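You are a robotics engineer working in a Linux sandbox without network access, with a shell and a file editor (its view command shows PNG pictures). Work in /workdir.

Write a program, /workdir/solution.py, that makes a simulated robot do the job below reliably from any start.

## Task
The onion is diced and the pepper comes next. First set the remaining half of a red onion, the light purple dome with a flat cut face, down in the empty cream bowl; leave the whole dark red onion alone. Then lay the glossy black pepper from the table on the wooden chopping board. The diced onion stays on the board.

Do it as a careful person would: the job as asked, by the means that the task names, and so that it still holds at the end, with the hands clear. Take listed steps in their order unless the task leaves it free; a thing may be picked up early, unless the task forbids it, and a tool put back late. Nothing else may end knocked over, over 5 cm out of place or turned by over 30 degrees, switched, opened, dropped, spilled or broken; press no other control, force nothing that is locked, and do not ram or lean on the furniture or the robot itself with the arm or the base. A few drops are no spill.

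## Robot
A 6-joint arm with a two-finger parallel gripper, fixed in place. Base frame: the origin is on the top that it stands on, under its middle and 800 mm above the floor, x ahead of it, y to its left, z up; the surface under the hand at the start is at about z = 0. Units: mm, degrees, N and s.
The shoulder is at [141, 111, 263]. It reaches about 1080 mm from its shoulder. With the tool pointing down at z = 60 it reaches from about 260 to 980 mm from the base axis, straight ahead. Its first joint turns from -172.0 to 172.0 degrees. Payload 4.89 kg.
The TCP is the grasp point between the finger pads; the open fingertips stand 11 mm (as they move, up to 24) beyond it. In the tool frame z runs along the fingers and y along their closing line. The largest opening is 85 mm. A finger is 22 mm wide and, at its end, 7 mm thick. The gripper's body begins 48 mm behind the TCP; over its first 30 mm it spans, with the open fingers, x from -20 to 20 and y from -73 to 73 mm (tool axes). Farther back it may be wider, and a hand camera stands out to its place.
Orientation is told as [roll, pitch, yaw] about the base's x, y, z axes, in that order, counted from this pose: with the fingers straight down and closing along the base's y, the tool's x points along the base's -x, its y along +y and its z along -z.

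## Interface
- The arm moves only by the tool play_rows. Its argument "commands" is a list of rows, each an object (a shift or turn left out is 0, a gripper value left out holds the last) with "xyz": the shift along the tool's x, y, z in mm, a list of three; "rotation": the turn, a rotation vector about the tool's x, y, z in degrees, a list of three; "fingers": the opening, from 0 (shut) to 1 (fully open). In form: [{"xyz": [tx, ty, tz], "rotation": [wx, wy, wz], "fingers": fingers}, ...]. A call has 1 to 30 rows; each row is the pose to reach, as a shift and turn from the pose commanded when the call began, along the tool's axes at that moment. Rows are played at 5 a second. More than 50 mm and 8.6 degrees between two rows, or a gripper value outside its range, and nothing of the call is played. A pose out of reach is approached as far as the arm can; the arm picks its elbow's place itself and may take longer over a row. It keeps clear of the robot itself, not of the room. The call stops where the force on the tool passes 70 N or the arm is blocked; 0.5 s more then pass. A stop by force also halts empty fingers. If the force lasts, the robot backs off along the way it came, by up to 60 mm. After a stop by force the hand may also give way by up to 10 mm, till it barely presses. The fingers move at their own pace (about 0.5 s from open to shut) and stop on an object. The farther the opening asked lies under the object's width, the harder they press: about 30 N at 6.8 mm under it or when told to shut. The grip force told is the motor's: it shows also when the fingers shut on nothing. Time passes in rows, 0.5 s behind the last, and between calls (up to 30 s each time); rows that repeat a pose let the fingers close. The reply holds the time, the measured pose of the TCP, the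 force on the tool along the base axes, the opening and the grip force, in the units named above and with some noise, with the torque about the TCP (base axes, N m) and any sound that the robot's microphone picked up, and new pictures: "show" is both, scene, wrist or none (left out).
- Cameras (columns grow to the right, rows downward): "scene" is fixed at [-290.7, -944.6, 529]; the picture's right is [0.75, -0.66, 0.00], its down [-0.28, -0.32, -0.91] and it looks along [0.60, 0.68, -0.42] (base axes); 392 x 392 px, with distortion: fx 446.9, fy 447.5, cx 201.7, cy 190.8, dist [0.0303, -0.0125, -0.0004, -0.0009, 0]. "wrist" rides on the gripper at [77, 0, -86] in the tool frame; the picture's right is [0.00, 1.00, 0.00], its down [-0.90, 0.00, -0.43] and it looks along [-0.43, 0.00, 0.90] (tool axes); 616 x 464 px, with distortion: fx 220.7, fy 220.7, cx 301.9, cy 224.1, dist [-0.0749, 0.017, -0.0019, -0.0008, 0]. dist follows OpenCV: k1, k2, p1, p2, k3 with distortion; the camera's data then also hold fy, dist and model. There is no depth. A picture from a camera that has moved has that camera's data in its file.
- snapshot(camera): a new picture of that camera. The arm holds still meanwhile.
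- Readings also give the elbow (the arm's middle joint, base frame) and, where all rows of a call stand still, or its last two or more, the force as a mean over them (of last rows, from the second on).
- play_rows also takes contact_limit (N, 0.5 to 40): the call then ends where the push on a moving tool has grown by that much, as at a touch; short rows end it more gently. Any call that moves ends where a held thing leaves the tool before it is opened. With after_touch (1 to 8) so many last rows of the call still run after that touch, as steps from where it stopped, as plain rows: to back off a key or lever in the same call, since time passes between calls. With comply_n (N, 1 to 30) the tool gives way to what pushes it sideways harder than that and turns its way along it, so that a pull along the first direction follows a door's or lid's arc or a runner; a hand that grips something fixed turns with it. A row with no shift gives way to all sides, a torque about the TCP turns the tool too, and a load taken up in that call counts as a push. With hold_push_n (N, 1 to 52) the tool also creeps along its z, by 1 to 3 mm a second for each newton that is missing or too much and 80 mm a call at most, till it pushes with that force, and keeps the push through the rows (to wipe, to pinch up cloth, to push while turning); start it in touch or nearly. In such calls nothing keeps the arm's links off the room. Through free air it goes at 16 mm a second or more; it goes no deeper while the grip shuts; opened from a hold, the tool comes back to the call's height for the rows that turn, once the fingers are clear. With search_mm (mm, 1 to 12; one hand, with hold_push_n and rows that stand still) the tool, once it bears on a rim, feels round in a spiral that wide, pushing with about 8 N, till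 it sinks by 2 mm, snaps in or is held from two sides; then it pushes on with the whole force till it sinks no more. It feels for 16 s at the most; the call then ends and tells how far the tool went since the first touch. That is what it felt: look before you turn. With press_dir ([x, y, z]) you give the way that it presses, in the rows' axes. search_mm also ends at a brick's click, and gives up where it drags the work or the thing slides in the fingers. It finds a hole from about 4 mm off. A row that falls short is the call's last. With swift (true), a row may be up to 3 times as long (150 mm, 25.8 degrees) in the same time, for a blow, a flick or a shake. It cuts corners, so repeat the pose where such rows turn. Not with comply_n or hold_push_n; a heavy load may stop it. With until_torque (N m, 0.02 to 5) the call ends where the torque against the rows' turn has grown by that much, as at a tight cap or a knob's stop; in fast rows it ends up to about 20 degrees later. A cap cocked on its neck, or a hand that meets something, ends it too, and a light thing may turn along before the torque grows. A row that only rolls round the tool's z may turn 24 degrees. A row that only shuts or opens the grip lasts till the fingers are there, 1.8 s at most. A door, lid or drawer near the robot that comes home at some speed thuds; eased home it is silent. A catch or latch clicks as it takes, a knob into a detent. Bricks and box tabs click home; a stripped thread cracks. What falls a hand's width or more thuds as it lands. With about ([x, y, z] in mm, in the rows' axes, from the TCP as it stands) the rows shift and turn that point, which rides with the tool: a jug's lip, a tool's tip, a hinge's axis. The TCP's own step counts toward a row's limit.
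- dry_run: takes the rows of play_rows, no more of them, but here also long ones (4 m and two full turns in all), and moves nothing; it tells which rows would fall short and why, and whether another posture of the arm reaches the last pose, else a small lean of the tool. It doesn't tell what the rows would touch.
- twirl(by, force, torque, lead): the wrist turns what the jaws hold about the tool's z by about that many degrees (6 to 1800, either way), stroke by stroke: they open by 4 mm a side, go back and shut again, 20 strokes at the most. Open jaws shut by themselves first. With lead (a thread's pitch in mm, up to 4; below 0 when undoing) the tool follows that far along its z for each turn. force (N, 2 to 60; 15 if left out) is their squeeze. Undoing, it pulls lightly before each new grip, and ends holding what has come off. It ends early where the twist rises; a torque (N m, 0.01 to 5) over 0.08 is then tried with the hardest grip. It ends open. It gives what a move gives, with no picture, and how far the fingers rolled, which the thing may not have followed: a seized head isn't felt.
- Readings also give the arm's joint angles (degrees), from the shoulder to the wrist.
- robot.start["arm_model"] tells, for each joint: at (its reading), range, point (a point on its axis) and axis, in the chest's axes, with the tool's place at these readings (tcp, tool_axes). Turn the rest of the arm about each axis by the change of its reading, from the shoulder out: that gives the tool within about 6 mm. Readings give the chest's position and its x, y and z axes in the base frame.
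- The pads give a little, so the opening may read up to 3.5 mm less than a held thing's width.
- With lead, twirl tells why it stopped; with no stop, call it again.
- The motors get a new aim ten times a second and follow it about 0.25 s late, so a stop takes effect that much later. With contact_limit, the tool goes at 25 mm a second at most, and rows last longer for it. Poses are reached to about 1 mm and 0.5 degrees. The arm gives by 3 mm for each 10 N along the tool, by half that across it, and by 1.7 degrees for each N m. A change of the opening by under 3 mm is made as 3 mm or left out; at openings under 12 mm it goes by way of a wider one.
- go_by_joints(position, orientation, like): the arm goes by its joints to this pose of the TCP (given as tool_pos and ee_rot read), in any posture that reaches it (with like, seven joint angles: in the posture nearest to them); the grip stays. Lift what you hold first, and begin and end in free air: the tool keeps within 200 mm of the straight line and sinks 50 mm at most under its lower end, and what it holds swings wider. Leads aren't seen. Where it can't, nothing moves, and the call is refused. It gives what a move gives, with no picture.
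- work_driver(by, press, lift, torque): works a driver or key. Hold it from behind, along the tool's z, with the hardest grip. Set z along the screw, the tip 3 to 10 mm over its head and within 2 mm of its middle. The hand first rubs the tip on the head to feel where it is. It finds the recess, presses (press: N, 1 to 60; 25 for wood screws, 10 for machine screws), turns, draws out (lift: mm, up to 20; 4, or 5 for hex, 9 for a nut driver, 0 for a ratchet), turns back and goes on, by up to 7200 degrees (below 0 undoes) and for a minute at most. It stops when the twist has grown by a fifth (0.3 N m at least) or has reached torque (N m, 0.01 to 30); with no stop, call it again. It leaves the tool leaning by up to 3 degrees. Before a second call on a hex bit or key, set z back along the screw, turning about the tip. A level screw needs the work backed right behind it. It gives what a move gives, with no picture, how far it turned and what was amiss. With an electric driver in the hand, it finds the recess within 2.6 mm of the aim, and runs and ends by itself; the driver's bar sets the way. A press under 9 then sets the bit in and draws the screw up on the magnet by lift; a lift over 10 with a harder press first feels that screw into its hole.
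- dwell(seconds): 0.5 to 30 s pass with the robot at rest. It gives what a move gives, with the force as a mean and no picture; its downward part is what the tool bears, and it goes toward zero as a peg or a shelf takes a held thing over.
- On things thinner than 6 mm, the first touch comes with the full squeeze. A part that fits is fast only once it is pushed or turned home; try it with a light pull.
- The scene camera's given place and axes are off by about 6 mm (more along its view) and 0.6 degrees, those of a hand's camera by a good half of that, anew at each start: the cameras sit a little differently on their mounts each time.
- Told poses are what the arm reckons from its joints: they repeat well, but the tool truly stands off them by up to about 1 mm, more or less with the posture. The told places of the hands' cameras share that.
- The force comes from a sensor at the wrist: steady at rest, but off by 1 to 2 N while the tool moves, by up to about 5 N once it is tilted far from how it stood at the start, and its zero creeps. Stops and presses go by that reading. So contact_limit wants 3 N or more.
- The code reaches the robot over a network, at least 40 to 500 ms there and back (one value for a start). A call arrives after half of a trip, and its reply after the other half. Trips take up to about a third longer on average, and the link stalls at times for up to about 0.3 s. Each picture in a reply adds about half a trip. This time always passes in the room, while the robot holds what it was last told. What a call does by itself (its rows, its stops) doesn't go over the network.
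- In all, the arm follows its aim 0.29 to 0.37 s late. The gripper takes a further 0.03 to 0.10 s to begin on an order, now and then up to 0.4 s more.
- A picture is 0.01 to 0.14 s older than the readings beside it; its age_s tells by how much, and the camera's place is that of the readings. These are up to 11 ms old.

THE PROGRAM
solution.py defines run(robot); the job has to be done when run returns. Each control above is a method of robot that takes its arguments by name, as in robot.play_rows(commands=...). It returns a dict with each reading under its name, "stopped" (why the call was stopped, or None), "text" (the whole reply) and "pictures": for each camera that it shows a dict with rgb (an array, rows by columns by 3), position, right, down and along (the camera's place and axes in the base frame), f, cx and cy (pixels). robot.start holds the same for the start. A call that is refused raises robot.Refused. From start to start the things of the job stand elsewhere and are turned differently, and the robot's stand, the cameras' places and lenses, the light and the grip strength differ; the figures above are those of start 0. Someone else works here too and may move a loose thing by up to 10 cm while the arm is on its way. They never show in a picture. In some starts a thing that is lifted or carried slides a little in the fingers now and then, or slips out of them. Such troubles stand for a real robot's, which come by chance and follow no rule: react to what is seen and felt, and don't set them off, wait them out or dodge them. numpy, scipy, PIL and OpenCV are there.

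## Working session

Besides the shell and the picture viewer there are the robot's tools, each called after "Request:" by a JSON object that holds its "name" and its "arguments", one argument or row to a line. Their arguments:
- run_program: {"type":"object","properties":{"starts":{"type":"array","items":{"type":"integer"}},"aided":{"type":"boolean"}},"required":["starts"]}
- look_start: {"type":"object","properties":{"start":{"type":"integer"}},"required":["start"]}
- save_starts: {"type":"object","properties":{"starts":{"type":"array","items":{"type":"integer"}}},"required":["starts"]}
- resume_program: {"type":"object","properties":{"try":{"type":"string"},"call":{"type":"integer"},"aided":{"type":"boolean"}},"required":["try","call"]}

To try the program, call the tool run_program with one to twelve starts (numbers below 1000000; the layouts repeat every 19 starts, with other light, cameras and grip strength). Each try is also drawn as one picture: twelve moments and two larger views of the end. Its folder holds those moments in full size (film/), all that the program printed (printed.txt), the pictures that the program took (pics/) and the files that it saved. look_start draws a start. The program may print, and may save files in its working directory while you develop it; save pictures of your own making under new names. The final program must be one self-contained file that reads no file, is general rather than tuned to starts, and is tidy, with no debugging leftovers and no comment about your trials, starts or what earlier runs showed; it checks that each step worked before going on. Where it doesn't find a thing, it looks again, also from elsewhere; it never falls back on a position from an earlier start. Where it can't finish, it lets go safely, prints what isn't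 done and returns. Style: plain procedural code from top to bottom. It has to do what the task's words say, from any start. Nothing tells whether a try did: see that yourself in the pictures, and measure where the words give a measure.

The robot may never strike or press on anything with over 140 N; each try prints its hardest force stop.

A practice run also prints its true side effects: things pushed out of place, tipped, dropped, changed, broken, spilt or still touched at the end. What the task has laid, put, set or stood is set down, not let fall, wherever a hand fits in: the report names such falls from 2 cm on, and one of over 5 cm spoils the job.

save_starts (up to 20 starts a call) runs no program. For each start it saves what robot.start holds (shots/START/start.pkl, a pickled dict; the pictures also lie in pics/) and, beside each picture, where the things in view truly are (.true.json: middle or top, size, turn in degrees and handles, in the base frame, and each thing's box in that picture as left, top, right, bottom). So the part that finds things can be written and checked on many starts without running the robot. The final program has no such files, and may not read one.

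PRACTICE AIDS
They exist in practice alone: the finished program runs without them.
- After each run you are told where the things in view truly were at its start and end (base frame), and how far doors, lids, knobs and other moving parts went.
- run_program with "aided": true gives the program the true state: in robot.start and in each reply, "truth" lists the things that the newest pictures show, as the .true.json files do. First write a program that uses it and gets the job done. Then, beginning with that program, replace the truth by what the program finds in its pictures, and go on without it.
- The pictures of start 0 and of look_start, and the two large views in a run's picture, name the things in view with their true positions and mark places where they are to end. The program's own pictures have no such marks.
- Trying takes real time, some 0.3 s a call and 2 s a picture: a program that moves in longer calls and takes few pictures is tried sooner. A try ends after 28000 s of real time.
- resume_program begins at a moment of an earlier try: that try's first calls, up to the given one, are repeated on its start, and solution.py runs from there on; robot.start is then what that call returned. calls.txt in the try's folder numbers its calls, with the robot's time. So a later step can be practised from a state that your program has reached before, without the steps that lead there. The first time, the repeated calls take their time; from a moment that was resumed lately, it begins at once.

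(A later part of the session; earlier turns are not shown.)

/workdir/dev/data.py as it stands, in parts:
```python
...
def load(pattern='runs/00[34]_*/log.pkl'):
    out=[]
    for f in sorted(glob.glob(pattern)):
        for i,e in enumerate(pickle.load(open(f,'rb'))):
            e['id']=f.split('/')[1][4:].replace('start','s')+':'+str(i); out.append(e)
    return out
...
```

View /workdir/runs/007_start19/film.png

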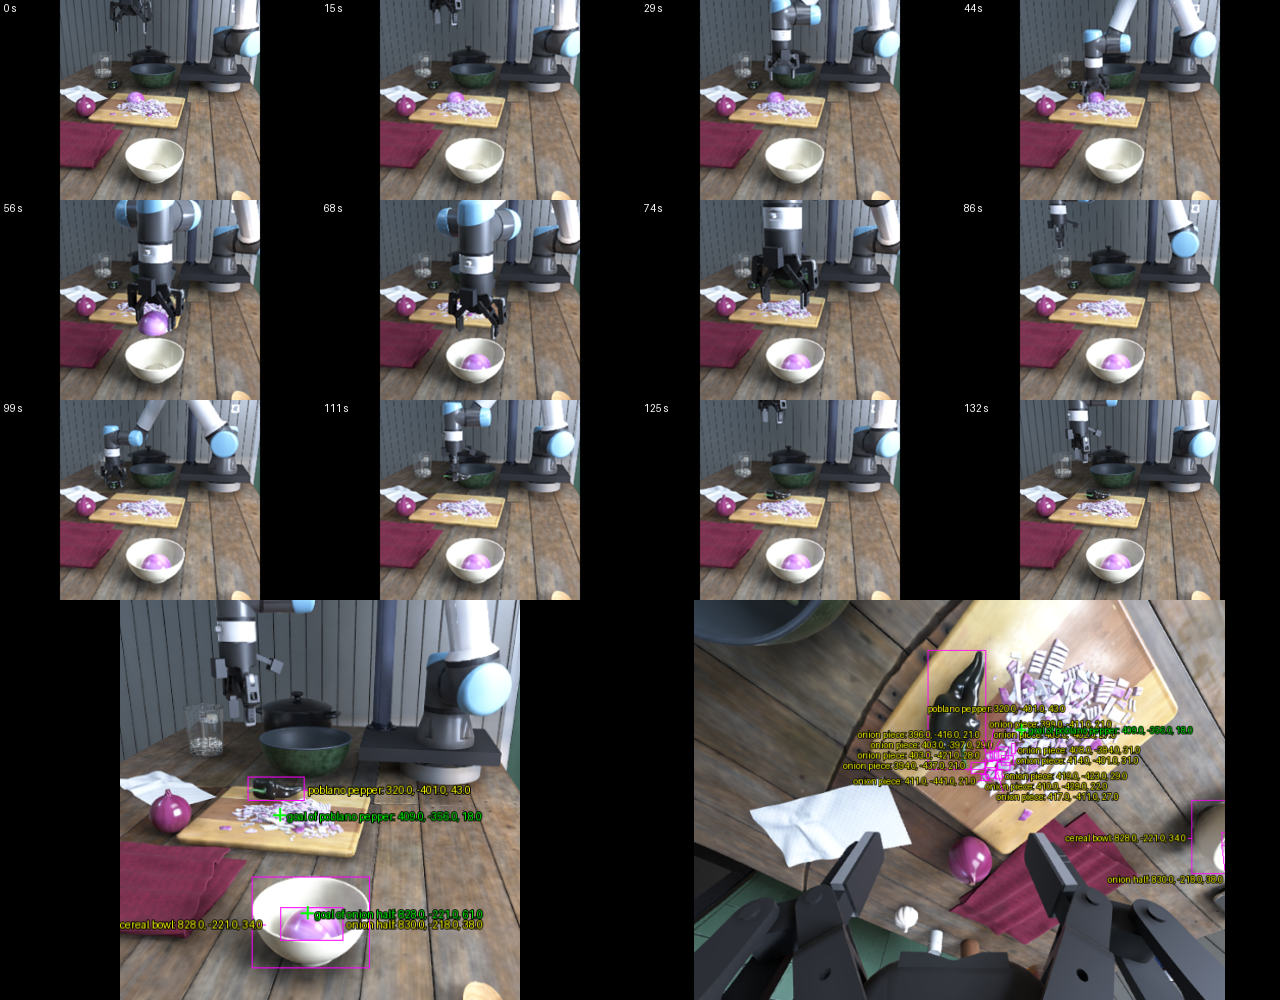

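Request:
{"name": "run_program", "arguments": {
  "starts": [21,22,23,24,25,26,27,28,29]
}}

```text
start 21: the program ran to its end; ended at 130 s after 89 calls; force stops 0; side effects: none; picture: runs/008_start21/film.png
truly, at the start (base frame, mm): onion half middle [498.0, -449.0, 38.0], turned 131.0 degrees; cereal bowl middle [843.0, -37.0, 34.0], turned 178.0 degrees; poblano pepper middle [300.0, -641.0, 25.0], turned 105.0 degrees; chopping board top [559.0, -406.0, 18.0], turned -180.0 degrees; onion piece middle [636.0, -271.0, 21.0], turned -164.0 degrees; onion piece middle [614.0, -280.0, 20.0], turned 125.0 degrees; onion piece middle [631.0, -282.0, 20.0], turned 65.0 degrees; onion piece middle [619.0, -290.0, 20.0], turned -41.0 degrees; onion piece middle [592.0, -296.0, 23.0], turned -180.0 degrees; onion piece middle [596.0, -298.0, 23.0], turned -180.0 degrees; onion piece middle [574.0, -306.0, 31.0], turned 180.0 degrees; onion piece middle [637.0, -296.0, 19.0], turned 139.0 degrees; onion piece middle [577.0, -307.0, 27.0], turned 180.0 degrees; onion piece middle [600.0, -303.0, 23.0], turned -180.0 degrees; onion piece middle [574.0, -306.0, 21.0], turned -180.0 degrees; onion piece middle [603.0, -308.0, 23.0], turned -180.0 degrees
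truly, at the end (base frame, mm): onion half middle [843.0, -34.0, 38.0], turned -100.0 degrees; cereal bowl middle [843.0, -36.0, 34.0], turned 178.0 degrees; poblano pepper middle [474.0, -469.0, 43.0], turned 127.0 degrees; chopping board top [559.0, -406.0, 18.0], turned -180.0 degrees; onion piece middle [553.0, -471.0, 28.0], turned 179.0 degrees; onion piece middle [543.0, -487.0, 21.0], turned -180.0 degrees; onion piece middle [569.0, -473.0, 29.0], turned 178.0 degrees; onion piece middle [553.0, -447.0, 29.0], turned -180.0 degrees; onion piece middle [564.0, -451.0, 31.0], turned 157.0 degrees; onion piece middle [547.0, -467.0, 21.0], turned 180.0 degrees; onion piece middle [552.0, -452.0, 27.0], turned 180.0 degrees; onion piece middle [560.0, -479.0, 22.0], turned 180.0 degrees; onion piece middle [561.0, -491.0, 21.0], turned -180.0 degrees; onion piece middle [567.0, -502.0, 21.0], turned -180.0 degrees; onion piece middle [549.0, -462.0, 21.0], turned 180.0 degrees; onion piece middle [567.0, -461.0, 27.0], turned 179.0 degrees
truly, parts that move: kitchen scale tare button slides from 0 (shut) to 2 (open) mm: -0 at the start, -0 to -0 on the way, -0 at the end
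Done: the onion half is in the bowl and the pepper lies on the board.

start 22: the program ran to its end; ended at 189 s after 107 calls; force stops 0; side effects: none; picture: runs/008_start22/film.png
truly, at the start (base frame, mm): onion half middle [448.0, -399.0, 38.0], turned 131.0 degrees; cereal bowl middle [907.0, -227.0, 34.0], turned -58.0 degrees; poblano pepper middle [451.0, -769.0, 25.0], turned -68.0 degrees; chopping board top [509.0, -356.0, 18.0], turned -180.0 degrees; onion piece middle [586.0, -221.0, 21.0], turned -164.0 degrees; onion piece middle [602.0, -234.0, 20.0], turned -155.0 degrees; onion piece middle [581.0, -232.0, 20.0], turned 65.0 degrees; onion piece middle [564.0, -230.0, 20.0], turned 125.0 degrees; onion piece middle [569.0, -240.0, 20.0], turned -41.0 degrees; onion piece middle [587.0, -246.0, 19.0], turned 139.0 degrees; onion piece middle [607.0, -250.0, 19.0], turned 147.0 degrees; onion piece middle [542.0, -246.0, 23.0], turned -180.0 degrees; onion piece middle [546.0, -248.0, 23.0], turned -180.0 degrees; onion piece middle [591.0, -258.0, 20.0], turned -43.0 degrees; onion piece middle [618.0, -261.0, 20.0], turned 5.0 degrees; onion piece middle [550.0, -253.0, 23.0], turned -180.0 degrees
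truly, at the end (base frame, mm): onion half middle [907.0, -228.0, 37.0], turned 77.0 degrees; cereal bowl middle [907.0, -227.0, 34.0], turned -58.0 degrees; poblano pepper middle [423.0, -414.0, 43.0], turned -57.0 degrees; chopping board top [509.0, -356.0, 18.0], turned -180.0 degrees; onion piece middle [503.0, -421.0, 28.0], turned 179.0 degrees; onion piece middle [519.0, -423.0, 29.0], turned 178.0 degrees; onion piece middle [493.0, -436.0, 21.0], turned -180.0 degrees; onion piece middle [514.0, -401.0, 31.0], turned 157.0 degrees; onion piece middle [503.0, -397.0, 29.0], turned -180.0 degrees; onion piece middle [502.0, -402.0, 27.0], turned 180.0 degrees; onion piece middle [510.0, -429.0, 22.0], turned 180.0 degrees; onion piece middle [497.0, -417.0, 21.0], turned 180.0 degrees; onion piece middle [517.0, -411.0, 27.0], turned 179.0 degrees; onion piece middle [511.0, -441.0, 21.0], turned -180.0 degrees; onion piece middle [517.0, -452.0, 21.0], turned -180.0 degrees; onion piece middle [517.0, -429.0, 22.0], turned 180.0 degrees
truly, parts that move: kitchen scale tare button slides from 0 (shut) to 2 (open) mm: -0 at the start, -0 to -0 on the way, -0 at the end
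Looking again: the onion half has been moved.
Done: the onion half is in the bowl and the pepper lies on the board.

start 23: the program ran to its end; ended at 167 s after 95 calls; force stops 0; side effects: none; picture: runs/008_start23/film.png
truly, at the start (base frame, mm): onion half middle [448.0, -399.0, 38.0], turned 131.0 degrees; cereal bowl middle [728.0, -40.0, 34.0], turned -164.0 degrees; poblano pepper middle [349.0, -541.0, 26.0], turned -179.0 degrees; chopping board top [509.0, -356.0, 18.0], turned -180.0 degrees; onion piece middle [462.0, -328.0, 31.0], turned 179.0 degrees; onion piece middle [503.0, -421.0, 28.0], turned 179.0 degrees; onion piece middle [493.0, -436.0, 21.0], turned -180.0 degrees; onion piece middle [457.0, -344.0, 21.0], turned -180.0 degrees; celery stick middle [167.0, -368.0, 38.0], turned 178.0 degrees; onion piece middle [496.0, -372.0, 31.0], turned 180.0 degrees; onion piece middle [451.0, -319.0, 27.0], turned -178.0 degrees; onion piece middle [465.0, -337.0, 24.0], turned 176.0 degrees; onion piece middle [494.0, -350.0, 35.0], turned 180.0 degrees; onion piece middle [502.0, -402.0, 27.0], turned 180.0 degrees; onion piece middle [487.0, -354.0, 28.0], turned -179.0 degrees; onion piece middle [439.0, -313.0, 22.0], turned -180.0 degrees
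truly, at the end (base frame, mm): onion half middle [727.0, -40.0, 37.0], turned 87.0 degrees; cereal bowl middle [728.0, -39.0, 34.0], turned -164.0 degrees; poblano pepper middle [426.0, -417.0, 43.0], turned 127.0 degrees; chopping board top [509.0, -355.0, 18.0], turned 180.0 degrees; onion piece middle [503.0, -421.0, 28.0], turned 179.0 degrees; onion piece middle [493.0, -436.0, 21.0], turned 180.0 degrees; onion piece middle [519.0, -423.0, 29.0], turned 178.0 degrees; onion piece middle [503.0, -396.0, 29.0], turned -180.0 degrees; onion piece middle [514.0, -401.0, 31.0], turned 157.0 degrees; onion piece middle [503.0, -402.0, 27.0], turned 180.0 degrees; onion piece middle [497.0, -416.0, 21.0], turned 180.0 degrees; onion piece middle [510.0, -429.0, 22.0], turned 180.0 degrees; onion piece middle [511.0, -441.0, 21.0], turned 180.0 degrees; onion piece middle [517.0, -452.0, 21.0], turned 180.0 degrees; onion piece middle [517.0, -410.0, 27.0], turned 178.0 degrees; onion piece middle [499.0, -411.0, 21.0], turned 180.0 degrees
Done: the onion half is in the bowl and the pepper lies on the board.

start 24: the program ran to its end; ended at 191 s after 126 calls; force stops 0; side effects: prep bowl was pushed out of place; onion half is still touched; prep bowl is still touched; picture: runs/008_start24/film.png
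truly, at the start (base frame, mm): onion half middle [548.0, -349.0, 38.0], turned 131.0 degrees; cereal bowl middle [1006.0, -125.0, 34.0], turned 115.0 degrees; poblano pepper middle [409.0, -547.0, 25.0], turned -170.0 degrees; chopping board top [609.0, -306.0, 18.0], turned -180.0 degrees; celery stick middle [267.0, -318.0, 38.0], turned 178.0 degrees; onion piece middle [562.0, -278.0, 31.0], turned 179.0 degrees; enamel bowl middle [256.0, -321.0, 49.0], turned -180.0 degrees; onion piece middle [557.0, -294.0, 21.0], turned -180.0 degrees; onion piece middle [582.0, -261.0, 30.0], turned -175.0 degrees; onion piece middle [566.0, -268.0, 22.0], turned -180.0 degrees; onion piece middle [589.0, -240.0, 32.0], turned 179.0 degrees; onion piece middle [594.0, -300.0, 35.0], turned 180.0 degrees; onion piece middle [572.0, -217.0, 23.0], turned -180.0 degrees; onion piece middle [575.0, -223.0, 23.0], turned -180.0 degrees; onion piece middle [606.0, -260.0, 36.0], turned 178.0 degrees; onion piece middle [577.0, -228.0, 23.0], turned -180.0 degrees
truly, at the end (base frame, mm): onion half middle [1001.0, -55.0, 223.0], turned 81.0 degrees; cereal bowl middle [999.0, -55.0, 219.0], turned 119.0 degrees; poblano pepper middle [409.0, -547.0, 25.0], turned -170.0 degrees; chopping board top [609.0, -306.0, 18.0], turned -180.0 degrees; wooden spoon middle [1220.0, 40.0, 8.0], turned 180.0 degrees; silicone spatula middle [1220.0, 140.0, 7.0], turned -180.0 degrees; onion piece middle [695.0, -314.0, 23.0], turned 180.0 degrees
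truly, parts that move: kitchen scale tare button slides from 0 (shut) to 2 (open) mm: -0 at the start, -0 to -0 on the way, -0 at the end
Looking again: the onion half is not where it was.
Looking again: the onion half is not where it was.
Looking again: the onion half is not where it was.
Looking again: the onion half is not where it was.
Looking again: the onion half is not where it was.
Looking again: the onion half is not where it was.
Looking again: the onion half is not where it was.
Not done: the onion half is not in the bowl, and the pepper is not on the board.

start 25: the program ran to its end; ended at 135 s after 90 calls; force stops 0; side effects: none; picture: runs/008_start25/film.png
truly, at the start (base frame, mm): onion half middle [498.0, -449.0, 38.0], turned 131.0 degrees; cereal bowl middle [992.0, -294.0, 34.0], turned -154.0 degrees; poblano pepper middle [399.0, -591.0, 26.0], turned -179.0 degrees; chopping board top [559.0, -406.0, 18.0], turned -180.0 degrees; onion piece middle [614.0, -280.0, 20.0], turned 125.0 degrees; onion piece middle [631.0, -282.0, 20.0], turned 65.0 degrees; onion piece middle [592.0, -296.0, 23.0], turned -180.0 degrees; onion piece middle [574.0, -306.0, 31.0], turned 180.0 degrees; onion piece middle [619.0, -290.0, 20.0], turned -41.0 degrees; onion piece middle [596.0, -298.0, 23.0], turned -180.0 degrees; onion piece middle [577.0, -307.0, 27.0], turned 180.0 degrees; onion piece middle [600.0, -303.0, 23.0], turned -180.0 degrees; onion piece middle [574.0, -306.0, 21.0], turned -180.0 degrees; onion piece middle [563.0, -315.0, 30.0], turned -177.0 degrees; onion piece middle [637.0, -296.0, 19.0], turned 139.0 degrees; onion piece middle [558.0, -310.0, 22.0], turned 180.0 degrees
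truly, at the end (base frame, mm): onion half middle [995.0, -296.0, 37.0], turned 74.0 degrees; cereal bowl middle [992.0, -294.0, 34.0], turned -154.0 degrees; poblano pepper middle [472.0, -459.0, 43.0], turned 123.0 degrees; chopping board top [559.0, -406.0, 18.0], turned -180.0 degrees; onion piece middle [553.0, -472.0, 28.0], turned 179.0 degrees; onion piece middle [553.0, -447.0, 29.0], turned -179.0 degrees; onion piece middle [543.0, -487.0, 21.0], turned -180.0 degrees; onion piece middle [552.0, -452.0, 27.0], turned -180.0 degrees; onion piece middle [564.0, -451.0, 31.0], turned 157.0 degrees; onion piece middle [568.0, -473.0, 29.0], turned 178.0 degrees; onion piece middle [546.0, -467.0, 21.0], turned -180.0 degrees; onion piece middle [558.0, -435.0, 31.0], turned 180.0 degrees; onion piece middle [549.0, -462.0, 21.0], turned -180.0 degrees; onion piece middle [560.0, -479.0, 22.0], turned -180.0 degrees; onion piece middle [545.0, -423.0, 31.0], turned 179.0 degrees; onion piece middle [567.0, -461.0, 27.0], turned 178.0 degrees
truly, parts that move: kitchen scale tare button slides from 0 (shut) to 2 (open) mm: -0 at the start, -0 to -0 on the way, -0 at the end
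Done: the onion half is in the bowl and the pepper lies on the board.

start 26: the program ran to its end; ended at 153 s after 100 calls; force stops 0; side effects: none; picture: runs/008_start26/film.png
truly, at the start (base frame, mm): onion half middle [448.0, -449.0, 38.0], turned 131.0 degrees; cereal bowl middle [780.0, 0.0, 34.0], turned -33.0 degrees; poblano pepper middle [349.0, -591.0, 26.0], turned -179.0 degrees; chopping board top [509.0, -406.0, 18.0], turned -180.0 degrees
truly, at the end (base frame, mm): onion half middle [780.0, 1.0, 37.0], turned -90.0 degrees; cereal bowl middle [780.0, 0.0, 34.0], turned -33.0 degrees; poblano pepper middle [426.0, -466.0, 43.0], turned 126.0 degrees; chopping board top [509.0, -406.0, 18.0], turned -180.0 degrees; onion piece middle [503.0, -472.0, 28.0], turned 179.0 degrees; onion piece middle [493.0, -487.0, 21.0], turned -180.0 degrees; onion piece middle [518.0, -473.0, 29.0], turned 178.0 degrees; onion piece middle [503.0, -447.0, 29.0], turned -180.0 degrees; onion piece middle [497.0, -467.0, 21.0], turned -180.0 degrees; onion piece middle [502.0, -453.0, 27.0], turned -180.0 degrees; onion piece middle [514.0, -451.0, 31.0], turned 157.0 degrees; onion piece middle [510.0, -480.0, 22.0], turned -180.0 degrees; onion piece middle [511.0, -492.0, 21.0], turned -180.0 degrees; onion piece middle [517.0, -503.0, 21.0], turned -180.0 degrees; onion piece middle [499.0, -462.0, 21.0], turned -180.0 degrees; onion piece middle [517.0, -461.0, 27.0], turned 178.0 degrees
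truly, parts that move: kitchen scale tare button slides from 0 (shut) to 2 (open) mm: -0 at the start, -0 to -0 on the way, -0 at the end
Looking again: the onion half has been moved.
Done: the onion half is in the bowl and the pepper lies on the board.

start 27: the program ran to its end; ended at 196 s after 99 calls; force stops 0; side effects: none; picture: runs/008_start27/film.png
truly, at the start (base frame, mm): onion half middle [448.0, -449.0, 38.0], turned 131.0 degrees; cereal bowl middle [727.0, -10.0, 34.0], turned 29.0 degrees; poblano pepper middle [274.0, -683.0, 25.0], turned 80.0 degrees; chopping board top [509.0, -406.0, 18.0], turned -180.0 degrees; celery stick middle [167.0, -418.0, 38.0], turned 178.0 degrees; enamel bowl middle [156.0, -421.0, 49.0], turned -180.0 degrees; celery stick middle [153.0, -466.0, 8.0], turned -179.0 degrees; celery stick middle [148.0, -438.0, 8.0], turned 179.0 degrees; paper towel middle [361.0, -750.0, 2.0], its own corners [[392.0, -597.0, 0.0], [222.0, -818.0, 1.0], [331.0, -902.0, 10.0], [502.0, -683.0, 0.0]], 100% lying open; celery stick middle [156.0, -370.0, 8.0], turned 178.0 degrees; measuring jug middle [30.0, -760.0, 73.0], turned 20.0 degrees; onion piece middle [493.0, -486.0, 21.0], turned -180.0 degrees; onion piece middle [503.0, -471.0, 28.0], turned 179.0 degrees; onion piece middle [457.0, -394.0, 21.0], turned -180.0 degrees; onion piece middle [462.0, -378.0, 31.0], turned 179.0 degrees; onion piece middle [517.0, -502.0, 21.0], turned -180.0 degrees
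truly, at the end (base frame, mm): onion half middle [730.0, -7.0, 37.0], turned -99.0 degrees; cereal bowl middle [727.0, -10.0, 34.0], turned 29.0 degrees; poblano pepper middle [426.0, -458.0, 43.0], turned 128.0 degrees; chopping board top [509.0, -406.0, 18.0], turned -180.0 degrees; onion piece middle [501.0, -468.0, 27.0], turned 154.0 degrees; onion piece middle [493.0, -487.0, 21.0], turned -179.0 degrees; onion piece middle [503.0, -447.0, 29.0], turned 180.0 degrees; onion piece middle [519.0, -473.0, 29.0], turned 178.0 degrees; onion piece middle [514.0, -451.0, 31.0], turned 157.0 degrees; onion piece middle [502.0, -452.0, 27.0], turned 179.0 degrees; onion piece middle [495.0, -465.0, 21.0], turned 179.0 degrees; onion piece middle [510.0, -479.0, 22.0], turned 180.0 degrees; onion piece middle [517.0, -461.0, 27.0], turned 178.0 degrees; onion piece middle [508.0, -434.0, 31.0], turned 180.0 degrees; onion piece middle [499.0, -461.0, 21.0], turned 179.0 degrees; onion piece middle [511.0, -491.0, 21.0], turned -180.0 degrees
Done: the onion half is in the bowl and the pepper lies on the board.

start 28: the program ran to its end; ended at 143 s after 98 calls; force stops 0; side effects: none; picture: runs/008_start28/film.png
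truly, at the start (base frame, mm): onion half middle [498.0, -399.0, 38.0], turned 131.0 degrees; cereal bowl middle [909.0, 6.0, 34.0], turned 174.0 degrees; poblano pepper middle [321.0, -588.0, 25.0], turned 173.0 degrees; chopping board top [559.0, -356.0, 18.0], turned -180.0 degrees; onion piece middle [614.0, -230.0, 20.0], turned 125.0 degrees; onion piece middle [592.0, -246.0, 23.0], turned -180.0 degrees; onion piece middle [563.0, -265.0, 30.0], turned -177.0 degrees; onion piece middle [519.0, -263.0, 23.0], turned -180.0 degrees; onion piece middle [522.0, -267.0, 23.0], turned -180.0 degrees; onion piece middle [619.0, -240.0, 20.0], turned -41.0 degrees; onion piece middle [600.0, -253.0, 23.0], turned -180.0 degrees; onion piece middle [575.0, -271.0, 29.0], turned -179.0 degrees; onion piece middle [567.0, -279.0, 33.0], turned 179.0 degrees; onion piece middle [525.0, -273.0, 23.0], turned -180.0 degrees
truly, at the end (base frame, mm): onion half middle [909.0, 9.0, 37.0], turned -98.0 degrees; cereal bowl middle [909.0, 7.0, 34.0], turned 174.0 degrees; poblano pepper middle [464.0, -383.0, 43.0], turned -59.0 degrees; chopping board top [559.0, -356.0, 18.0], turned -180.0 degrees; onion piece middle [553.0, -397.0, 29.0], turned -180.0 degrees; onion piece middle [553.0, -421.0, 28.0], turned 179.0 degrees; onion piece middle [564.0, -401.0, 31.0], turned 157.0 degrees; onion piece middle [546.0, -372.0, 31.0], turned 179.0 degrees; onion piece middle [558.0, -384.0, 31.0], turned -180.0 degrees; onion piece middle [552.0, -402.0, 27.0], turned 180.0 degrees; onion piece middle [543.0, -350.0, 35.0], turned 179.0 degrees; onion piece middle [569.0, -423.0, 29.0], turned 178.0 degrees; onion piece middle [567.0, -365.0, 34.0], turned -179.0 degrees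; onion piece middle [547.0, -417.0, 21.0], turned 180.0 degrees; onion piece middle [567.0, -411.0, 27.0], turned 179.0 degrees; onion piece middle [552.0, -371.0, 27.0], turned 179.0 degrees
truly, parts that move: kitchen scale tare button slides from 0 (shut) to 2 (open) mm: -0 at the start, -0 to -0 on the way, -0 at the end
Looking again: the onion half has been moved.
Done: the onion half is in the bowl and the pepper lies on the board.

start 29: the program ran to its end; ended at 164 s after 105 calls; force stops 0; side effects: none; picture: runs/008_start29/film.png
truly, at the start (base frame, mm): onion half middle [635.0, -1.0, 38.0], turned 176.0 degrees; cereal bowl middle [786.0, 450.0, 34.0], turned -32.0 degrees; poblano pepper middle [665.0, -172.0, 26.0], turned -134.0 degrees; chopping board top [647.0, 73.0, 18.0], turned -135.0 degrees; measuring jug middle [559.0, -516.0, 73.0], turned 65.0 degrees; enamel bowl middle [408.0, -188.0, 49.0], turned -135.0 degrees; celery stick middle [414.0, -177.0, 38.0], turned -137.0 degrees; celery stick middle [438.0, -221.0, 8.0], turned -134.0 degrees; celery stick middle [414.0, -205.0, 8.0], turned -136.0 degrees; celery stick middle [372.0, -152.0, 8.0], turned -137.0 degrees; casserole lid middle [212.0, -523.0, 135.0], turned -55.0 degrees; paper towel middle [786.0, -275.0, 2.0], its own corners [[699.0, -145.0, 0.0], [735.0, -421.0, 1.0], [872.0, -403.0, 10.0], [838.0, -128.0, 0.0]], 100% lying open
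truly, at the end (base frame, mm): onion half middle [784.0, 453.0, 38.0], turned 117.0 degrees; cereal bowl middle [785.0, 451.0, 34.0], turned -32.0 degrees; poblano pepper middle [618.0, -29.0, 43.0], turned -39.0 degrees; chopping board top [647.0, 73.0, 18.0], turned -135.0 degrees; onion piece middle [689.0, 22.0, 28.0], turned -136.0 degrees; onion piece middle [693.0, 4.0, 21.0], turned -135.0 degrees; onion piece middle [701.0, 32.0, 29.0], turned -137.0 degrees; onion piece middle [672.0, 39.0, 29.0], turned -135.0 degrees; onion piece middle [683.0, 44.0, 31.0], turned -158.0 degrees; onion piece middle [675.0, 35.0, 27.0], turned -135.0 degrees; onion piece middle [682.0, 21.0, 21.0], turned -135.0 degrees; onion piece middle [700.0, 21.0, 22.0], turned -135.0 degrees; onion piece middle [709.0, 13.0, 21.0], turned -135.0 degrees; onion piece middle [680.0, 26.0, 21.0], turned -135.0 degrees; onion piece middle [692.0, 39.0, 27.0], turned -137.0 degrees; onion piece middle [667.0, 52.0, 31.0], turned -135.0 degrees
truly, parts that move: dial turns from 0 (shut) to 355 (open) degrees: 0 at the start, 0 to 0 on the way, 0 at the end; kitchen scale tare button slides from 0 (shut) to 2 (open) mm: -0 at the start, -0 to -0 on the way, -0 at the end
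Done: the onion half is in the bowl and the pepper lies on the board.
```

```bash
cd /workdir; cut -c1-190 runs/008_start24/trace.txt | head -50
```

```text
see_bowl [pic0 [622.5 -389.8] 450] -> {xy=[994.5 -128.8] angle=0 fit=1.00 share=0.94} 
see_bowl [pic1 [994.5 -128.8] 180] -> {xy=[1002.0 -125.8] angle=0 fit=1.00 share=1.00} 
see_onion [pic2 [415.0 -259.9] 450] -> {xy=[544.0 -343.9] angle=0 fit=0.99 share=1.00} 
see_onion [pic3 [544.0 -343.9] 180] -> {xy=[547.0 -342.4] angle=0 fit=0.99 share=1.00} 
see_onion [pic4 [547.0 -342.4] 160] -> {xy=[546.0 -340.4] angle=0 fit=0.99 share=1.00} 
measure_onion [pic4 [547.0 -342.4]] -> {xy=[545.9 -348.0] floor=18.2 angle=50} 
see_onion [pic5 [545.9 -348.0] 160] -> {xy=[546.4 -343.0] angle=0 fit=1.00 share=1.00} 
measure_onion [pic5 [545.9 -348.0]] -> {xy=[547.6 -351.0] floor=18.5 angle=50} 
see_onion [pic6 [547.6 -351.0] 160] -> {xy=[549.6 -340.0] angle=0 fit=0.99 share=1.00} 
measure_onion [pic6 [547.6 -351.0] [50]] -> {xy=[549.1 -346.6] floor=17.7 angle=50} 
see_onion [pic7 [547.6 -351.0] 160] -> {xy=[548.1 -343.0] angle=0 fit=1.00 share=1.00} 
measure_onion [pic7 [547.6 -351.0] [50]] -> {xy=[547.7 -350.9] floor=18.6 angle=50} 
study_onion [[547.0 -342.4]] -> {xy=[548.4 -348.7] floor=18.6 angle=50} | t39 [597.3 -292.6 132.4] w85.2 g0.0 F[-0.10 -0.10 0.10]
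see_onion [pic8 [548.4 -348.7] 160] -> {xy=[550.4 -345.2] angle=0 fit=0.98 share=1.00} 
measure_onion [pic8 [548.4 -348.7] [50]] -> {xy=[547.8 -349.4] floor=17.7 angle=50} 
feel_down [[548.4 -348.7 8.6] 50.0 0] -> True | t46 [548.7 -348.8 28.6] w85.2 g0.1 F[-0.50 0.40 2.10]
squeeze [63] -> True | t53 [548.7 -348.5 34.6] w73.5 g18.3 F[0.00 0.70 1.50]
squeeze [57] -> True | t55 [548.3 -348.8 134.3] w73.5 g18.6 F[-0.10 0.60 -1.50]
take [onion [63 78]] -> None | t55 [548.3 -348.8 134.3] w73.5 g18.6 F[-0.10 0.60 -1.50]
squeeze [58] -> True | t59 [1000.9 -125.2 160.7] w73.5 g17.3 F[0.80 0.10 -2.10]
see_bowl [pic9 [1002.0 -125.8] 220] -> {xy=[1005.7 -125.8] angle=0 fit=1.00 share=0.60} 
squeeze [58] -> True | t61 [1005.7 -126.0 118.3] w73.5 g17.7 F[0.80 0.30 -1.70]
see_bowl [pic10 [1005.7 -125.8] 220] -> {xy=[1005.7 -125.8] angle=0 fit=0.99 share=0.58} 
feel_down [[1005.7 -125.8 15.0] -7.1 11] -> True | t68 [1006.0 -125.7 33.8] w73.2 g16.4 F[1.40 0.40 -0.30]
let_go [9] -> None | t82 [986.4 -123.9 131.1] w75.3 g0.2 F[0.40 0.50 -5.1]
see_onion [pic11 [942.6 -118.0] 450] -> None 
see_onion [pic12 [807.5 -142.4] 450] -> {xy=[1002.5 -52.4] angle=0 fit=0.54 share=0.97} 
see_onion [pic13 [1002.5 -52.4] 180] -> {xy=[1124.0 7.6] angle=0 fit=0.57 share=0.97} 
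see_onion [pic14 [1124.0 7.6] 160] -> None 
measure_onion [pic14 [1124.0 7.6]] RAISED the onion half is not where it was
study_onion [[1124.0 7.6]] RAISED the onion half is not where it was
recover [] -> None | t96 [1087.4 6.9 167.9] w75.3 g0.0 F[1.80 0.90 -6.9]
see_onion [pic15 [950.0 6.4] 450] -> None 
see_onion [pic16 [807.5 -142.4] 450] -> {xy=[1002.5 -52.4] angle=0 fit=0.55 share=0.97} 
see_onion [pic17 [1002.5 -52.4] 180] -> {xy=[1122.5 7.6] angle=0 fit=0.61 share=0.97} 
see_onion [pic18 [1122.5 7.6] 160] -> None 
measure_onion [pic18 [1122.5 7.6]] RAISED the onion half is not where it was
study_onion [[1122.5 7.6]] RAISED the onion half is not where it was
recover [] -> None | t110 [1085.1 7.0 168.7] w75.3 g0.1 F[1.80 0.60 -7.1]
see_onion [pic19 [950.0 6.4] 450] -> None 
see_onion [pic20 [807.5 -142.4] 450] -> {xy=[1005.5 -52.4] angle=0 fit=0.57 share=0.94} 
see_onion [pic21 [1005.5 -52.4] 180] -> {xy=[1128.5 9.1] angle=0 fit=0.57 share=0.97} 
see_onion [pic22 [1128.5 9.1] 160] -> None 
measure_onion [pic22 [1128.5 9.1]] RAISED the onion half is not where it was
study_onion [[1128.5 9.1]] RAISED the onion half is not where it was
recover [] -> None | t124 [1088.3 8.4 167.3] w75.3 g0.0 F[1.80 0.80 -6.8]
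see_onion [pic23 [950.0 7.7] 450] -> None 
see_onion [pic24 [807.5 -142.4] 450] -> {xy=[1002.5 -52.4] angle=0 fit=0.56 share=0.94} 
see_onion [pic25 [1002.5 -52.4] 180] -> {xy=[1122.5 6.1] angle=0 fit=0.58 share=0.97} 
see_onion [pic26 [1122.5 6.1] 160] -> None 
```

View /workdir/runs/008_start24/film.png

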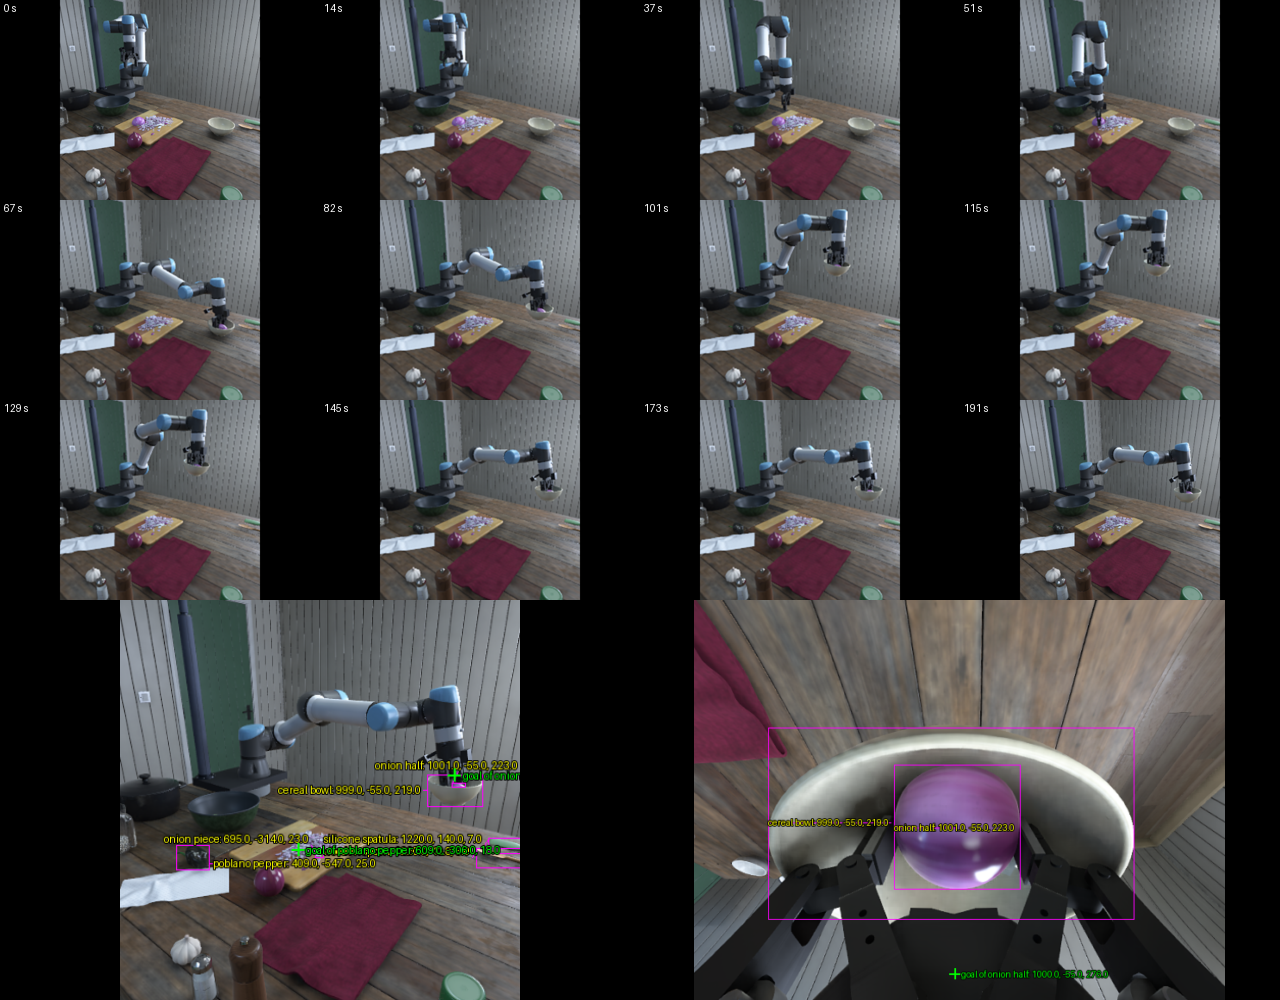

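```bash
cd /workdir; sed -n 34,52p runs/008_start24/calls.txt | cut -c1-260; grep -A1 -H "feel_down \[\[[0-9. -]* 15.0\]" runs/00[78]_*/trace.txt | cut -c1-170
```

```text
34 60.9 s snapshot
35 62.4 s play_rows
36 66.5 s play_rows
37 67.7 s play_rows
38 73.8 s play_rows
39 75.9 s play_rows
40 82.5 s play_rows
41 84.9 s play_rows
42 85.1 s snapshot
43 87.0 s play_rows
44 87.2 s snapshot
45 89.8 s play_rows
46 91.1 s play_rows
47 91.2 s snapshot
48 93.3 s play_rows
49 93.5 s snapshot
50 94.7 s play_rows
51 96.0 s play_rows
52 98.4 s play_rows
runs/007_start19/trace.txt:feel_down [[828.5 -217.1 15.0] -14.8 0] -> True | t64 [828.8 -216.7 37.3] w73.9 g14.3 F[-0.30 -0.20 -1.00]
runs/007_start19/trace.txt-let_go [9] -> None | t68 [828.7 -216.6 134.4] w83.7 g0.1 F[-0.10 -0.20 -0.90]
--
runs/007_start20/trace.txt:feel_down [[942.7 -182.6 15.0] -11.1 0] -> True | t57 [943.2 -183.1 43.4] w73.8 g14.6 F[-0.20 -0.70 0.70]
runs/007_start20/trace.txt-let_go [9] -> None | t61 [942.7 -183.3 134.7] w83.6 g0.0 F[-0.10 -0.10 -0.10]
--
runs/008_start21/trace.txt:feel_down [[841.8 -34.0 15.0] -2.44 0] -> True | t64 [842.7 -34.0 35.0] w73.9 g17.5 F[0.80 -1.40 -0.30]
runs/008_start21/trace.txt-let_go [9] -> None | t68 [842.0 -34.0 134.9] w83.6 g0.1 F[0.20 0.00 -0.40]
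--
runs/008_start22/trace.txt:feel_down [[907.9 -225.9 15.0] -14.0 0] -> True | t98 [908.1 -226.4 38.5] w70.5 g19.8 F[0.70 -1.30 -0.90]
runs/008_start22/trace.txt-let_go [9] -> None | t103 [908.2 -226.7 135.0] w84.8 g0.1 F[-0.30 -0.10 -1.20]
--
runs/008_start23/trace.txt:feel_down [[729.0 -36.7 15.0] -3.0 0] -> True | t86 [729.0 -37.4 33.6] w71.3 g14.3 F[0.10 -0.50 0.30]
runs/008_start23/trace.txt-let_go [9] -> None | t91 [729.0 -36.9 135.1] w84.9 g0.1 F[0.60 0.10 -0.40]
--
runs/008_start24/trace.txt:feel_down [[1005.7 -125.8 15.0] -7.1 11] -> True | t68 [1006.0 -125.7 33.8] w73.2 g16.4 F[1.40 0.40 -0.30]
runs/008_start24/trace.txt-let_go [9] -> None | t82 [986.4 -123.9 131.1] w75.3 g0.2 F[0.40 0.50 -5.1]
--
runs/008_start25/trace.txt:feel_down [[992.4 -294.0 15.0] -16.6 17] -> True | t69 [992.9 -293.8 39.8] w70.7 g19.4 F[0.60 -0.20 -1.00]
runs/008_start25/trace.txt-let_go [9] -> None | t73 [964.3 -285.2 135.0] w85.2 g0.1 F[-0.20 -0.80 -0.10]
--
runs/008_start26/trace.txt:feel_down [[779.5 0.45 15.0] -0.10 0] -> True | t84 [779.7 0.10 33.9] w71.6 g14.8 F[-0.90 0.10 0.40]
runs/008_start26/trace.txt-let_go [9] -> None | t88 [779.3 0.20 133.8] w85.2 g0.1 F[-0.50 -0.70 0.40]
--
runs/008_start27/trace.txt:feel_down [[728.4 -7.4 15.0] -0.73 0] -> True | t105 [728.5 -7.9 39.3] w73.2 g17.1 F[0.70 -0.50 1.20]
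runs/008_start27/trace.txt-let_go [9] -> None | t110 [728.1 -6.9 134.9] w82.8 g0.1 F[0.10 -0.20 0.10]
--
runs/008_start28/trace.txt:feel_down [[907.6 5.5 15.0] 0.35 0] -> True | t74 [908.3 5.4 34.2] w74.4 g14.9 F[0.60 -0.20 1.70]
runs/008_start28/trace.txt-let_go [9] -> None | t78 [907.3 6.0 134.4] w83.5 g0.1 F[0.10 0.20 -0.80]
--
runs/008_start29/trace.txt:feel_down [[783.7 455.2 15.0] 30.1 0] -> True | t98 [784.1 455.5 36.9] w72.4 g16.2 F[0.80 -1.00 -0.60]
runs/008_start29/trace.txt-let_go [9] -> None | t102 [783.6 455.5 134.6] w85.2 g0.1 F[-0.90 1.10 0.00]
```

```bash
cd /workdir; cat dev/head.py; ls runs/008_start24/pics | head -30; ls runs/008_start24/film
```

```text
import numpy as np, cv2, pickle
from scipy.spatial.transform import Rotation as Rot
DOWN = np.diag([-1.0, 1.0, -1.0])
CAM = np.array([77.0, 0.0, -86.0])
S = {}
LOG = []
def wrap(a, period=360.0):
    return (a + period / 2) % period - period / 2
def azimuth(p):
    return np.degrees(np.arctan2(p[1], p[0]))
def unit(a):
    return np.array([np.cos(np.radians(a)), np.sin(np.radians(a))])
def axes(p, twist, lean):
    az = azimuth(p)
    return Rot.from_euler("zyz", [twist, -lean, az], degrees=True).as_matrix() @ DOWN
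def pose_of(r):
    return np.array(r["tool_pos"], float), Rot.from_euler("xyz", r["ee_rot"], degrees=True).as_matrix() @ DOWN
def polar(r):
    p, R = pose_of(r)
    M = Rot.from_euler("z", -azimuth(p), degrees=True).as_matrix() @ R @ DOWN
    return np.array([np.hypot(p[0], p[1]), azimuth(p), p[2], np.degrees(np.arctan2(M[1, 0], M[1, 1])), np.degrees(np.arctan2(-M[0, 2], M[2, 2]))])
def rows_to(r, p, twist, lean, step=42.0, turn=7.5):
    p0, R0 = pose_of(r)
    a = polar(r); b = np.array([np.hypot(p[0], p[1]), azimuth(p), p[2], twist, lean])
    d = b - a
    length = np.sqrt(d[0] ** 2 + d[2] ** 2 + (max(a[0], b[0]) * np.radians(d[1])) ** 2)
    n = int(np.ceil(max(1, length / step, np.hypot(abs(d[1] + d[3]), abs(d[4])) / turn)))
    rows = []
    for k in range(1, n + 1):
        q = a + d * k / n
        pk = np.append(q[0] * unit(q[1]), q[2])
        rows.append({"xyz": (R0.T @ (pk - p0)).tolist(), "rotation": Rot.from_matrix(R0.T @ axes(pk, q[3], q[4])).as_rotvec(degrees=True).tolist()})
    return rows
def go(robot, p, twist, lean=0.0, step=42.0, **kw):
    while True:
        rows = rows_to(S["r"], p, twist, lean, step)
        if len(rows) <= 22:
            S["r"] = robot.play_rows(commands=rows + rows[-1:], **kw)
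            if S["r"]["stopped"]: print("   stopped:", S["r"]["stopped"])
            return S["r"]
        S["r"] = robot.play_rows(commands=rows[:20])
        if S["r"]["stopped"]: print("   stopped:", S["r"]["stopped"]); return S["r"]
def grip(robot, w):
    S["r"] = robot.play_rows(commands=[{"fingers": min(1, w / 85)}] * 3)
def tip(w):
    return 11 + np.sqrt(57 ** 2 - (w / 2 - 5.5) ** 2) - 43.4
def say(tag):
    r = S["r"]; print(tag, "t", r["clock"], r["tool_pos"], r["ee_rot"], "F", r["contact_force"], "open", r["opening"], r["grasp_force"])
def look(robot, tag):
    r = robot.snapshot(camera="wrist")
    T = {t["name"]: t for t in r["truth"] if t["name"] != "onion piece"}
    S["T"].update(T)
    LOG.append(dict(tag=tag, pic=r["pictures"]["wrist"], seen=T, known=dict(S["T"]), pose=pose_of(S["r"]), opening=S["r"]["opening"]))
    pickle.dump(LOG, open("log.pkl", "wb"))
def lean_for(p):
    return float(np.clip((np.hypot(p[0], p[1]) - 935 + max(0, p[2] - 60) * 0.2) / 6.0, 0, 45))
def cam_over(robot, xy, z, yaw):
    R = Rot.from_euler("z", yaw, degrees=True).as_matrix() @ DOWN
    p = np.array([xy[0], xy[1], z]) - R @ CAM
    go(robot, p, wrap(yaw - azimuth(p)), lean_for(p))
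000_scene.json
000_scene.png
000_wrist.json
000_wrist.png
002_wrist.json
002_wrist.png
006_wrist.json
006_wrist.png
010_wrist.json
010_wrist.png
013_wrist.json
013_wrist.png
016_wrist.json
016_wrist.png
018_wrist.json
018_wrist.png
022_wrist.json
022_wrist.png
026_wrist.json
026_wrist.png
028_wrist.json
028_wrist.png
040_wrist.json
040_wrist.png
042_wrist.json
042_wrist.png
053_wrist.json
053_wrist.png
055_wrist.json
055_wrist.png
00_0s.png
01_14s.png
02_37s.png
03_51s.png
04_67s.png
05_82s.png
06_101s.png
07_115s.png
08_129s.png
09_145s.png
10_173s.png
11_191s.png
```

```bash
cd /workdir; cut -c1-150 runs/008_start27/trace.txt | grep -v "^see_onion.*160\]" | head -60; grep -h "study_onion.*->" runs/00[78]_*/trace.txt | cut -c1-90; grep -h camera_error runs/00[78]_*/trace.txt
```

```text
see_bowl [pic0 [381.6 -854.6] 450] -> None 
see_bowl [pic1 [142.4 -807.5] 450] -> None 
see_bowl [pic2 [579.8 -579.8] 450] -> None 
see_bowl [pic3 [321.4 -383.0] 450] -> None 
see_bowl [pic4 [-86.8 -492.4] 450] -> None 
see_bowl [pic5 [807.5 -142.4] 450] -> {xy=[726.5 -4.4] angle=0 fit=0.84 share=1.00} 
see_bowl [pic6 [726.5 -4.4] 180] -> {xy=[726.5 -7.4] angle=0 fit=0.97 share=1.00} 
see_onion [pic7 [254.4 -569.7] 450] -> {xy=[449.4 -440.7] angle=0 fit=0.86 share=1.00} 
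see_onion [pic8 [449.4 -440.7] 180] -> {xy=[447.9 -439.2] angle=0 fit=0.95 share=1.00} 
measure_onion [pic9 [447.9 -439.2]] -> {xy=[449.0 -447.1] floor=21.6 angle=50} 
measure_onion [pic10 [449.0 -447.1]] -> {xy=[447.5 -446.2] floor=21.9 angle=230} 
measure_onion [pic11 [447.5 -446.2] [230]] -> {xy=[446.3 -445.6] floor=23.0 angle=230} 
measure_onion [pic12 [447.5 -446.2] [230]] -> {xy=[447.5 -446.3] floor=22.1 angle=230} 
study_onion [[447.9 -439.2]] -> {xy=[446.9 -446.0] floor=22.1 angle=230} | t72 [398.1 -504.8 136.2] w85.2 g0.0 F[-0.40 0.10 0.00]
measure_onion [pic13 [446.9 -446.0] [230]] -> {xy=[447.5 -445.0] floor=19.5 angle=230} 
feel_down [[446.9 -446.0 12.1] -130.0 0] -> True | t81 [446.9 -446.3 34.2] w85.2 g0.1 F[0.40 -0.70 1.00]
squeeze [63] -> True | t88 [447.0 -445.4 40.5] w73.2 g18.0 F[-1.10 0.90 3.6]
squeeze [57] -> True | t90 [447.6 -445.5 133.9] w73.2 g18.0 F[-0.10 -0.50 -1.80]
take [onion [63 78]] -> None | t90 [447.6 -445.5 133.9] w73.2 g18.0 F[-0.10 -0.50 -1.80]
squeeze [58] -> True | t95 [725.7 -6.7 160.8] w73.2 g18.0 F[-0.40 -0.60 -1.60]
see_bowl [pic14 [726.5 -7.4] 220] -> {xy=[726.5 -9.2] angle=0 fit=0.91 share=0.56} 
squeeze [58] -> True | t97 [726.8 -9.6 118.0] w73.2 g17.6 F[-0.20 0.30 -1.50]
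see_bowl [pic15 [726.5 -9.2] 220] -> {xy=[728.4 -7.4] angle=0 fit=0.85 share=0.52} 
feel_down [[728.4 -7.4 15.0] -0.73 0] -> True | t105 [728.5 -7.9 39.3] w73.2 g17.1 F[0.70 -0.50 1.20]
let_go [9] -> None | t110 [728.1 -6.9 134.9] w82.8 g0.1 F[0.10 -0.20 0.10]
see_onion [pic16 [728.4 -7.4] 450] -> None 
see_onion [pic17 [807.5 -142.4] 450] -> {xy=[732.5 -16.4] angle=0 fit=0.51 share=1.00} 
see_onion [pic18 [732.5 -16.4] 180] -> {xy=[723.5 -13.4] angle=0 fit=0.64 share=1.00} 
match_board [pic19 [447.0 -445.4] 450 [0 2 4 6]] -> {xy=[507.0 -405.4] angle=178 fit=0.99 share=1.00} 
match_board [pic20 [507.0 -405.4] 180 [0 2 4 6]] -> {xy=[509.0 -403.4] angle=178 fit=1.00 share=0.95} 
free_spots [pic21 {xy=[509.0 -403.4] angle=178 fit=1.00 share=0.95}] -> {xy=[421.0 -449.4] angle=110 room=27.8} 
see_pepper [pic22 [447.0 -445.4] 450] -> {xy=[273.0 -667.4] angle=252 fit=1.36 share=1.00} 
see_pepper [pic23 [273.0 -667.4] 180] -> {xy=[256.5 -706.4] angle=258 fit=1.41 share=1.00} 
see_pepper [pic24 [256.5 -706.4] 160 0.00] -> {xy=[270.5 -674.4] angle=246 fit=1.52 share=1.00} 
see_pepper [pic25 [270.5 -674.4] 160 0.00] -> {xy=[269.5 -676.9] angle=246 fit=1.58 share=1.00} 
feel_down [[270.5 -674.4 28.0] -114.0 0] -> False | t153 [270.6 -674.7 27.6] w85.2 g0.2 F[-0.50 -0.10 0.60]
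squeeze [44] -> True | t162 [270.6 -675.1 28.8] w56.0 g20.4 F[-0.40 -0.20 2.80]
squeeze [38] -> True | t164 [270.6 -674.9 133.8] w56.0 g20.4 F[-0.10 -0.80 -1.10]
take [pepper [44 70]] -> None | t164 [270.6 -674.9 133.8] w56.0 g20.4 F[-0.10 -0.80 -1.10]
squeeze [40] -> True | t167 [421.1 -451.6 136.1] w56.0 g20.7 F[-0.50 -0.50 -0.70]
match_board [pic26 [509.0 -403.4] 12 [178]] -> {xy=[507.0 -413.4] angle=178 fit=1.00 share=0.12} 
feel_down [[421.0 -451.4 28.0] -70.0 0] -> True | t174 [421.1 -451.5 46.8] w56.0 g20.3 F[0.10 -0.10 1.00]
let_go [18] -> None | t180 [421.1 -451.1 134.8] w85.2 g0.0 F[-0.40 -0.50 0.10]
match_board [pic27 [509.0 -403.4] 450 [0 2 4 6]] -> {xy=[509.0 -403.4] angle=178 fit=1.00 share=0.95} 
match_board [pic28 [509.0 -403.4] 180 [0 2 4 6]] -> {xy=[507.0 -401.4] angle=178 fit=1.00 share=0.95} 
free_spots [pic29 {xy=[507.0 -401.4] angle=178 fit=1.00 share=0.95}] -> {xy=[439.0 -515.4] angle=340 room=19.1} 
see_pepper [pic30 [421.0 -451.4] 450] -> {xy=[421.0 -463.4] angle=288 fit=1.57 share=1.00} 
see_pepper [pic31 [421.0 -463.4] 180] -> {xy=[421.0 -460.4] angle=294 fit=1.58 share=1.00} 
recover [] -> None | t196 [454.6 -499.1 213.6] w85.2 g0.1 F[0.30 -0.70 -0.20]
camera_error [0.11682586 0.69289157]
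study_onion [[349.3 -390.7]] -> {xy=[349.0 -398.3] floor=32.3 angle=50} | t38 [300.9 -456.
study_onion [[396.5 -341.7]] -> {xy=[398.4 -348.6] floor=25.9 angle=60} | t33 [349.0 -403.
study_onion [[497.0 -442.5]] -> {xy=[498.3 -448.5] floor=23.3 angle=50} | t36 [449.2 -506.
study_onion [[449.0 -391.5]] -> {xy=[449.7 -398.7] floor=20.2 angle=50} | t46 [399.1 -456.
study_onion [[408.5 -451.5]] -> {xy=[411.5 -452.1] floor=20.8 angle=40} | t65 [470.9 -402.
study_onion [[445.1 -391.4]] -> {xy=[449.7 -399.0] floor=26.5 angle=40} | t55 [506.7 -354.
study_onion [[547.0 -342.4]] -> {xy=[548.4 -348.7] floor=18.6 angle=50} | t39 [597.3 -292.
study_onion [[496.4 -439.8]] -> {xy=[498.8 -448.4] floor=18.1 angle=40} | t37 [451.7 -505.
study_onion [[452.0 -444.0]] -> {xy=[448.7 -448.8] floor=18.4 angle=50} | t39 [398.2 -509.
study_onion [[410.0 -502.5]] -> {xy=[411.7 -501.9] floor=18.1 angle=40} | t54 [352.3 -550.
study_onion [[447.9 -439.2]] -> {xy=[446.9 -446.0] floor=22.1 angle=230} | t72 [398.1 -504
study_onion [[497.5 -396.3]] -> {xy=[498.2 -399.5] floor=20.8 angle=50} | t34 [552.4 -341.
study_onion [[470.5 -444.3]] -> {xy=[471.8 -444.7] floor=19.3 angle=50} | t48 [421.8 -504.
study_onion [[627.3 5.4]] -> {xy=[634.1 0.46] floor=29.0 angle=90} | t73 [635.3 73.8 143.3
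camera_error [1.37763824 0.49159979]
camera_error [ 2.81465705 -2.09880625]
camera_error [ 0.86507251 -0.89013165]
camera_error [ 0.27927273 -1.11728836]
camera_error [ 4.82003372 -2.56949126]
camera_error [ 2.11909368 -0.86924035]
camera_error [3.56586193 0.62351811]
camera_error [-2.30451529  0.93348578]
camera_error [0.11682586 0.69289157]
camera_error [-2.11149927 -4.02205879]
camera_error [ 2.73438677 -0.95021694]
```

```bash
cd /workdir; cat > dev/showlog.py <<'E'
import sys, pickle, numpy as np, cv2
out = sys.argv[1]; scale = float(sys.argv[2]); ims = []
for a in sys.argv[3:]:
    run, ns = a.split(":")
    L = pickle.load(open(f"runs/{run}/log2.pkl", "rb"))
    for n in ns.split(","):
        im = cv2.resize(L[int(n)]["pic"]["rgb"][..., ::-1].copy(), None, fx=scale, fy=scale, interpolation=cv2.INTER_AREA)
        cv2.putText(im, f"{run[4:]}:{n}", (4, 14), 0, 0.5, (0, 255, 255), 1); ims.append(im)
c = min(3, len(ims))
while len(ims) % c: ims.append(0 * ims[0])
cv2.imwrite(out, np.vstack([np.hstack(ims[i:i + c]) for i in range(0, len(ims), c)]))
E
python3 dev/showlog.py dev/o.png 0.8 008_start27:16,17,18,22,23,24
```

```text
(no output)
```

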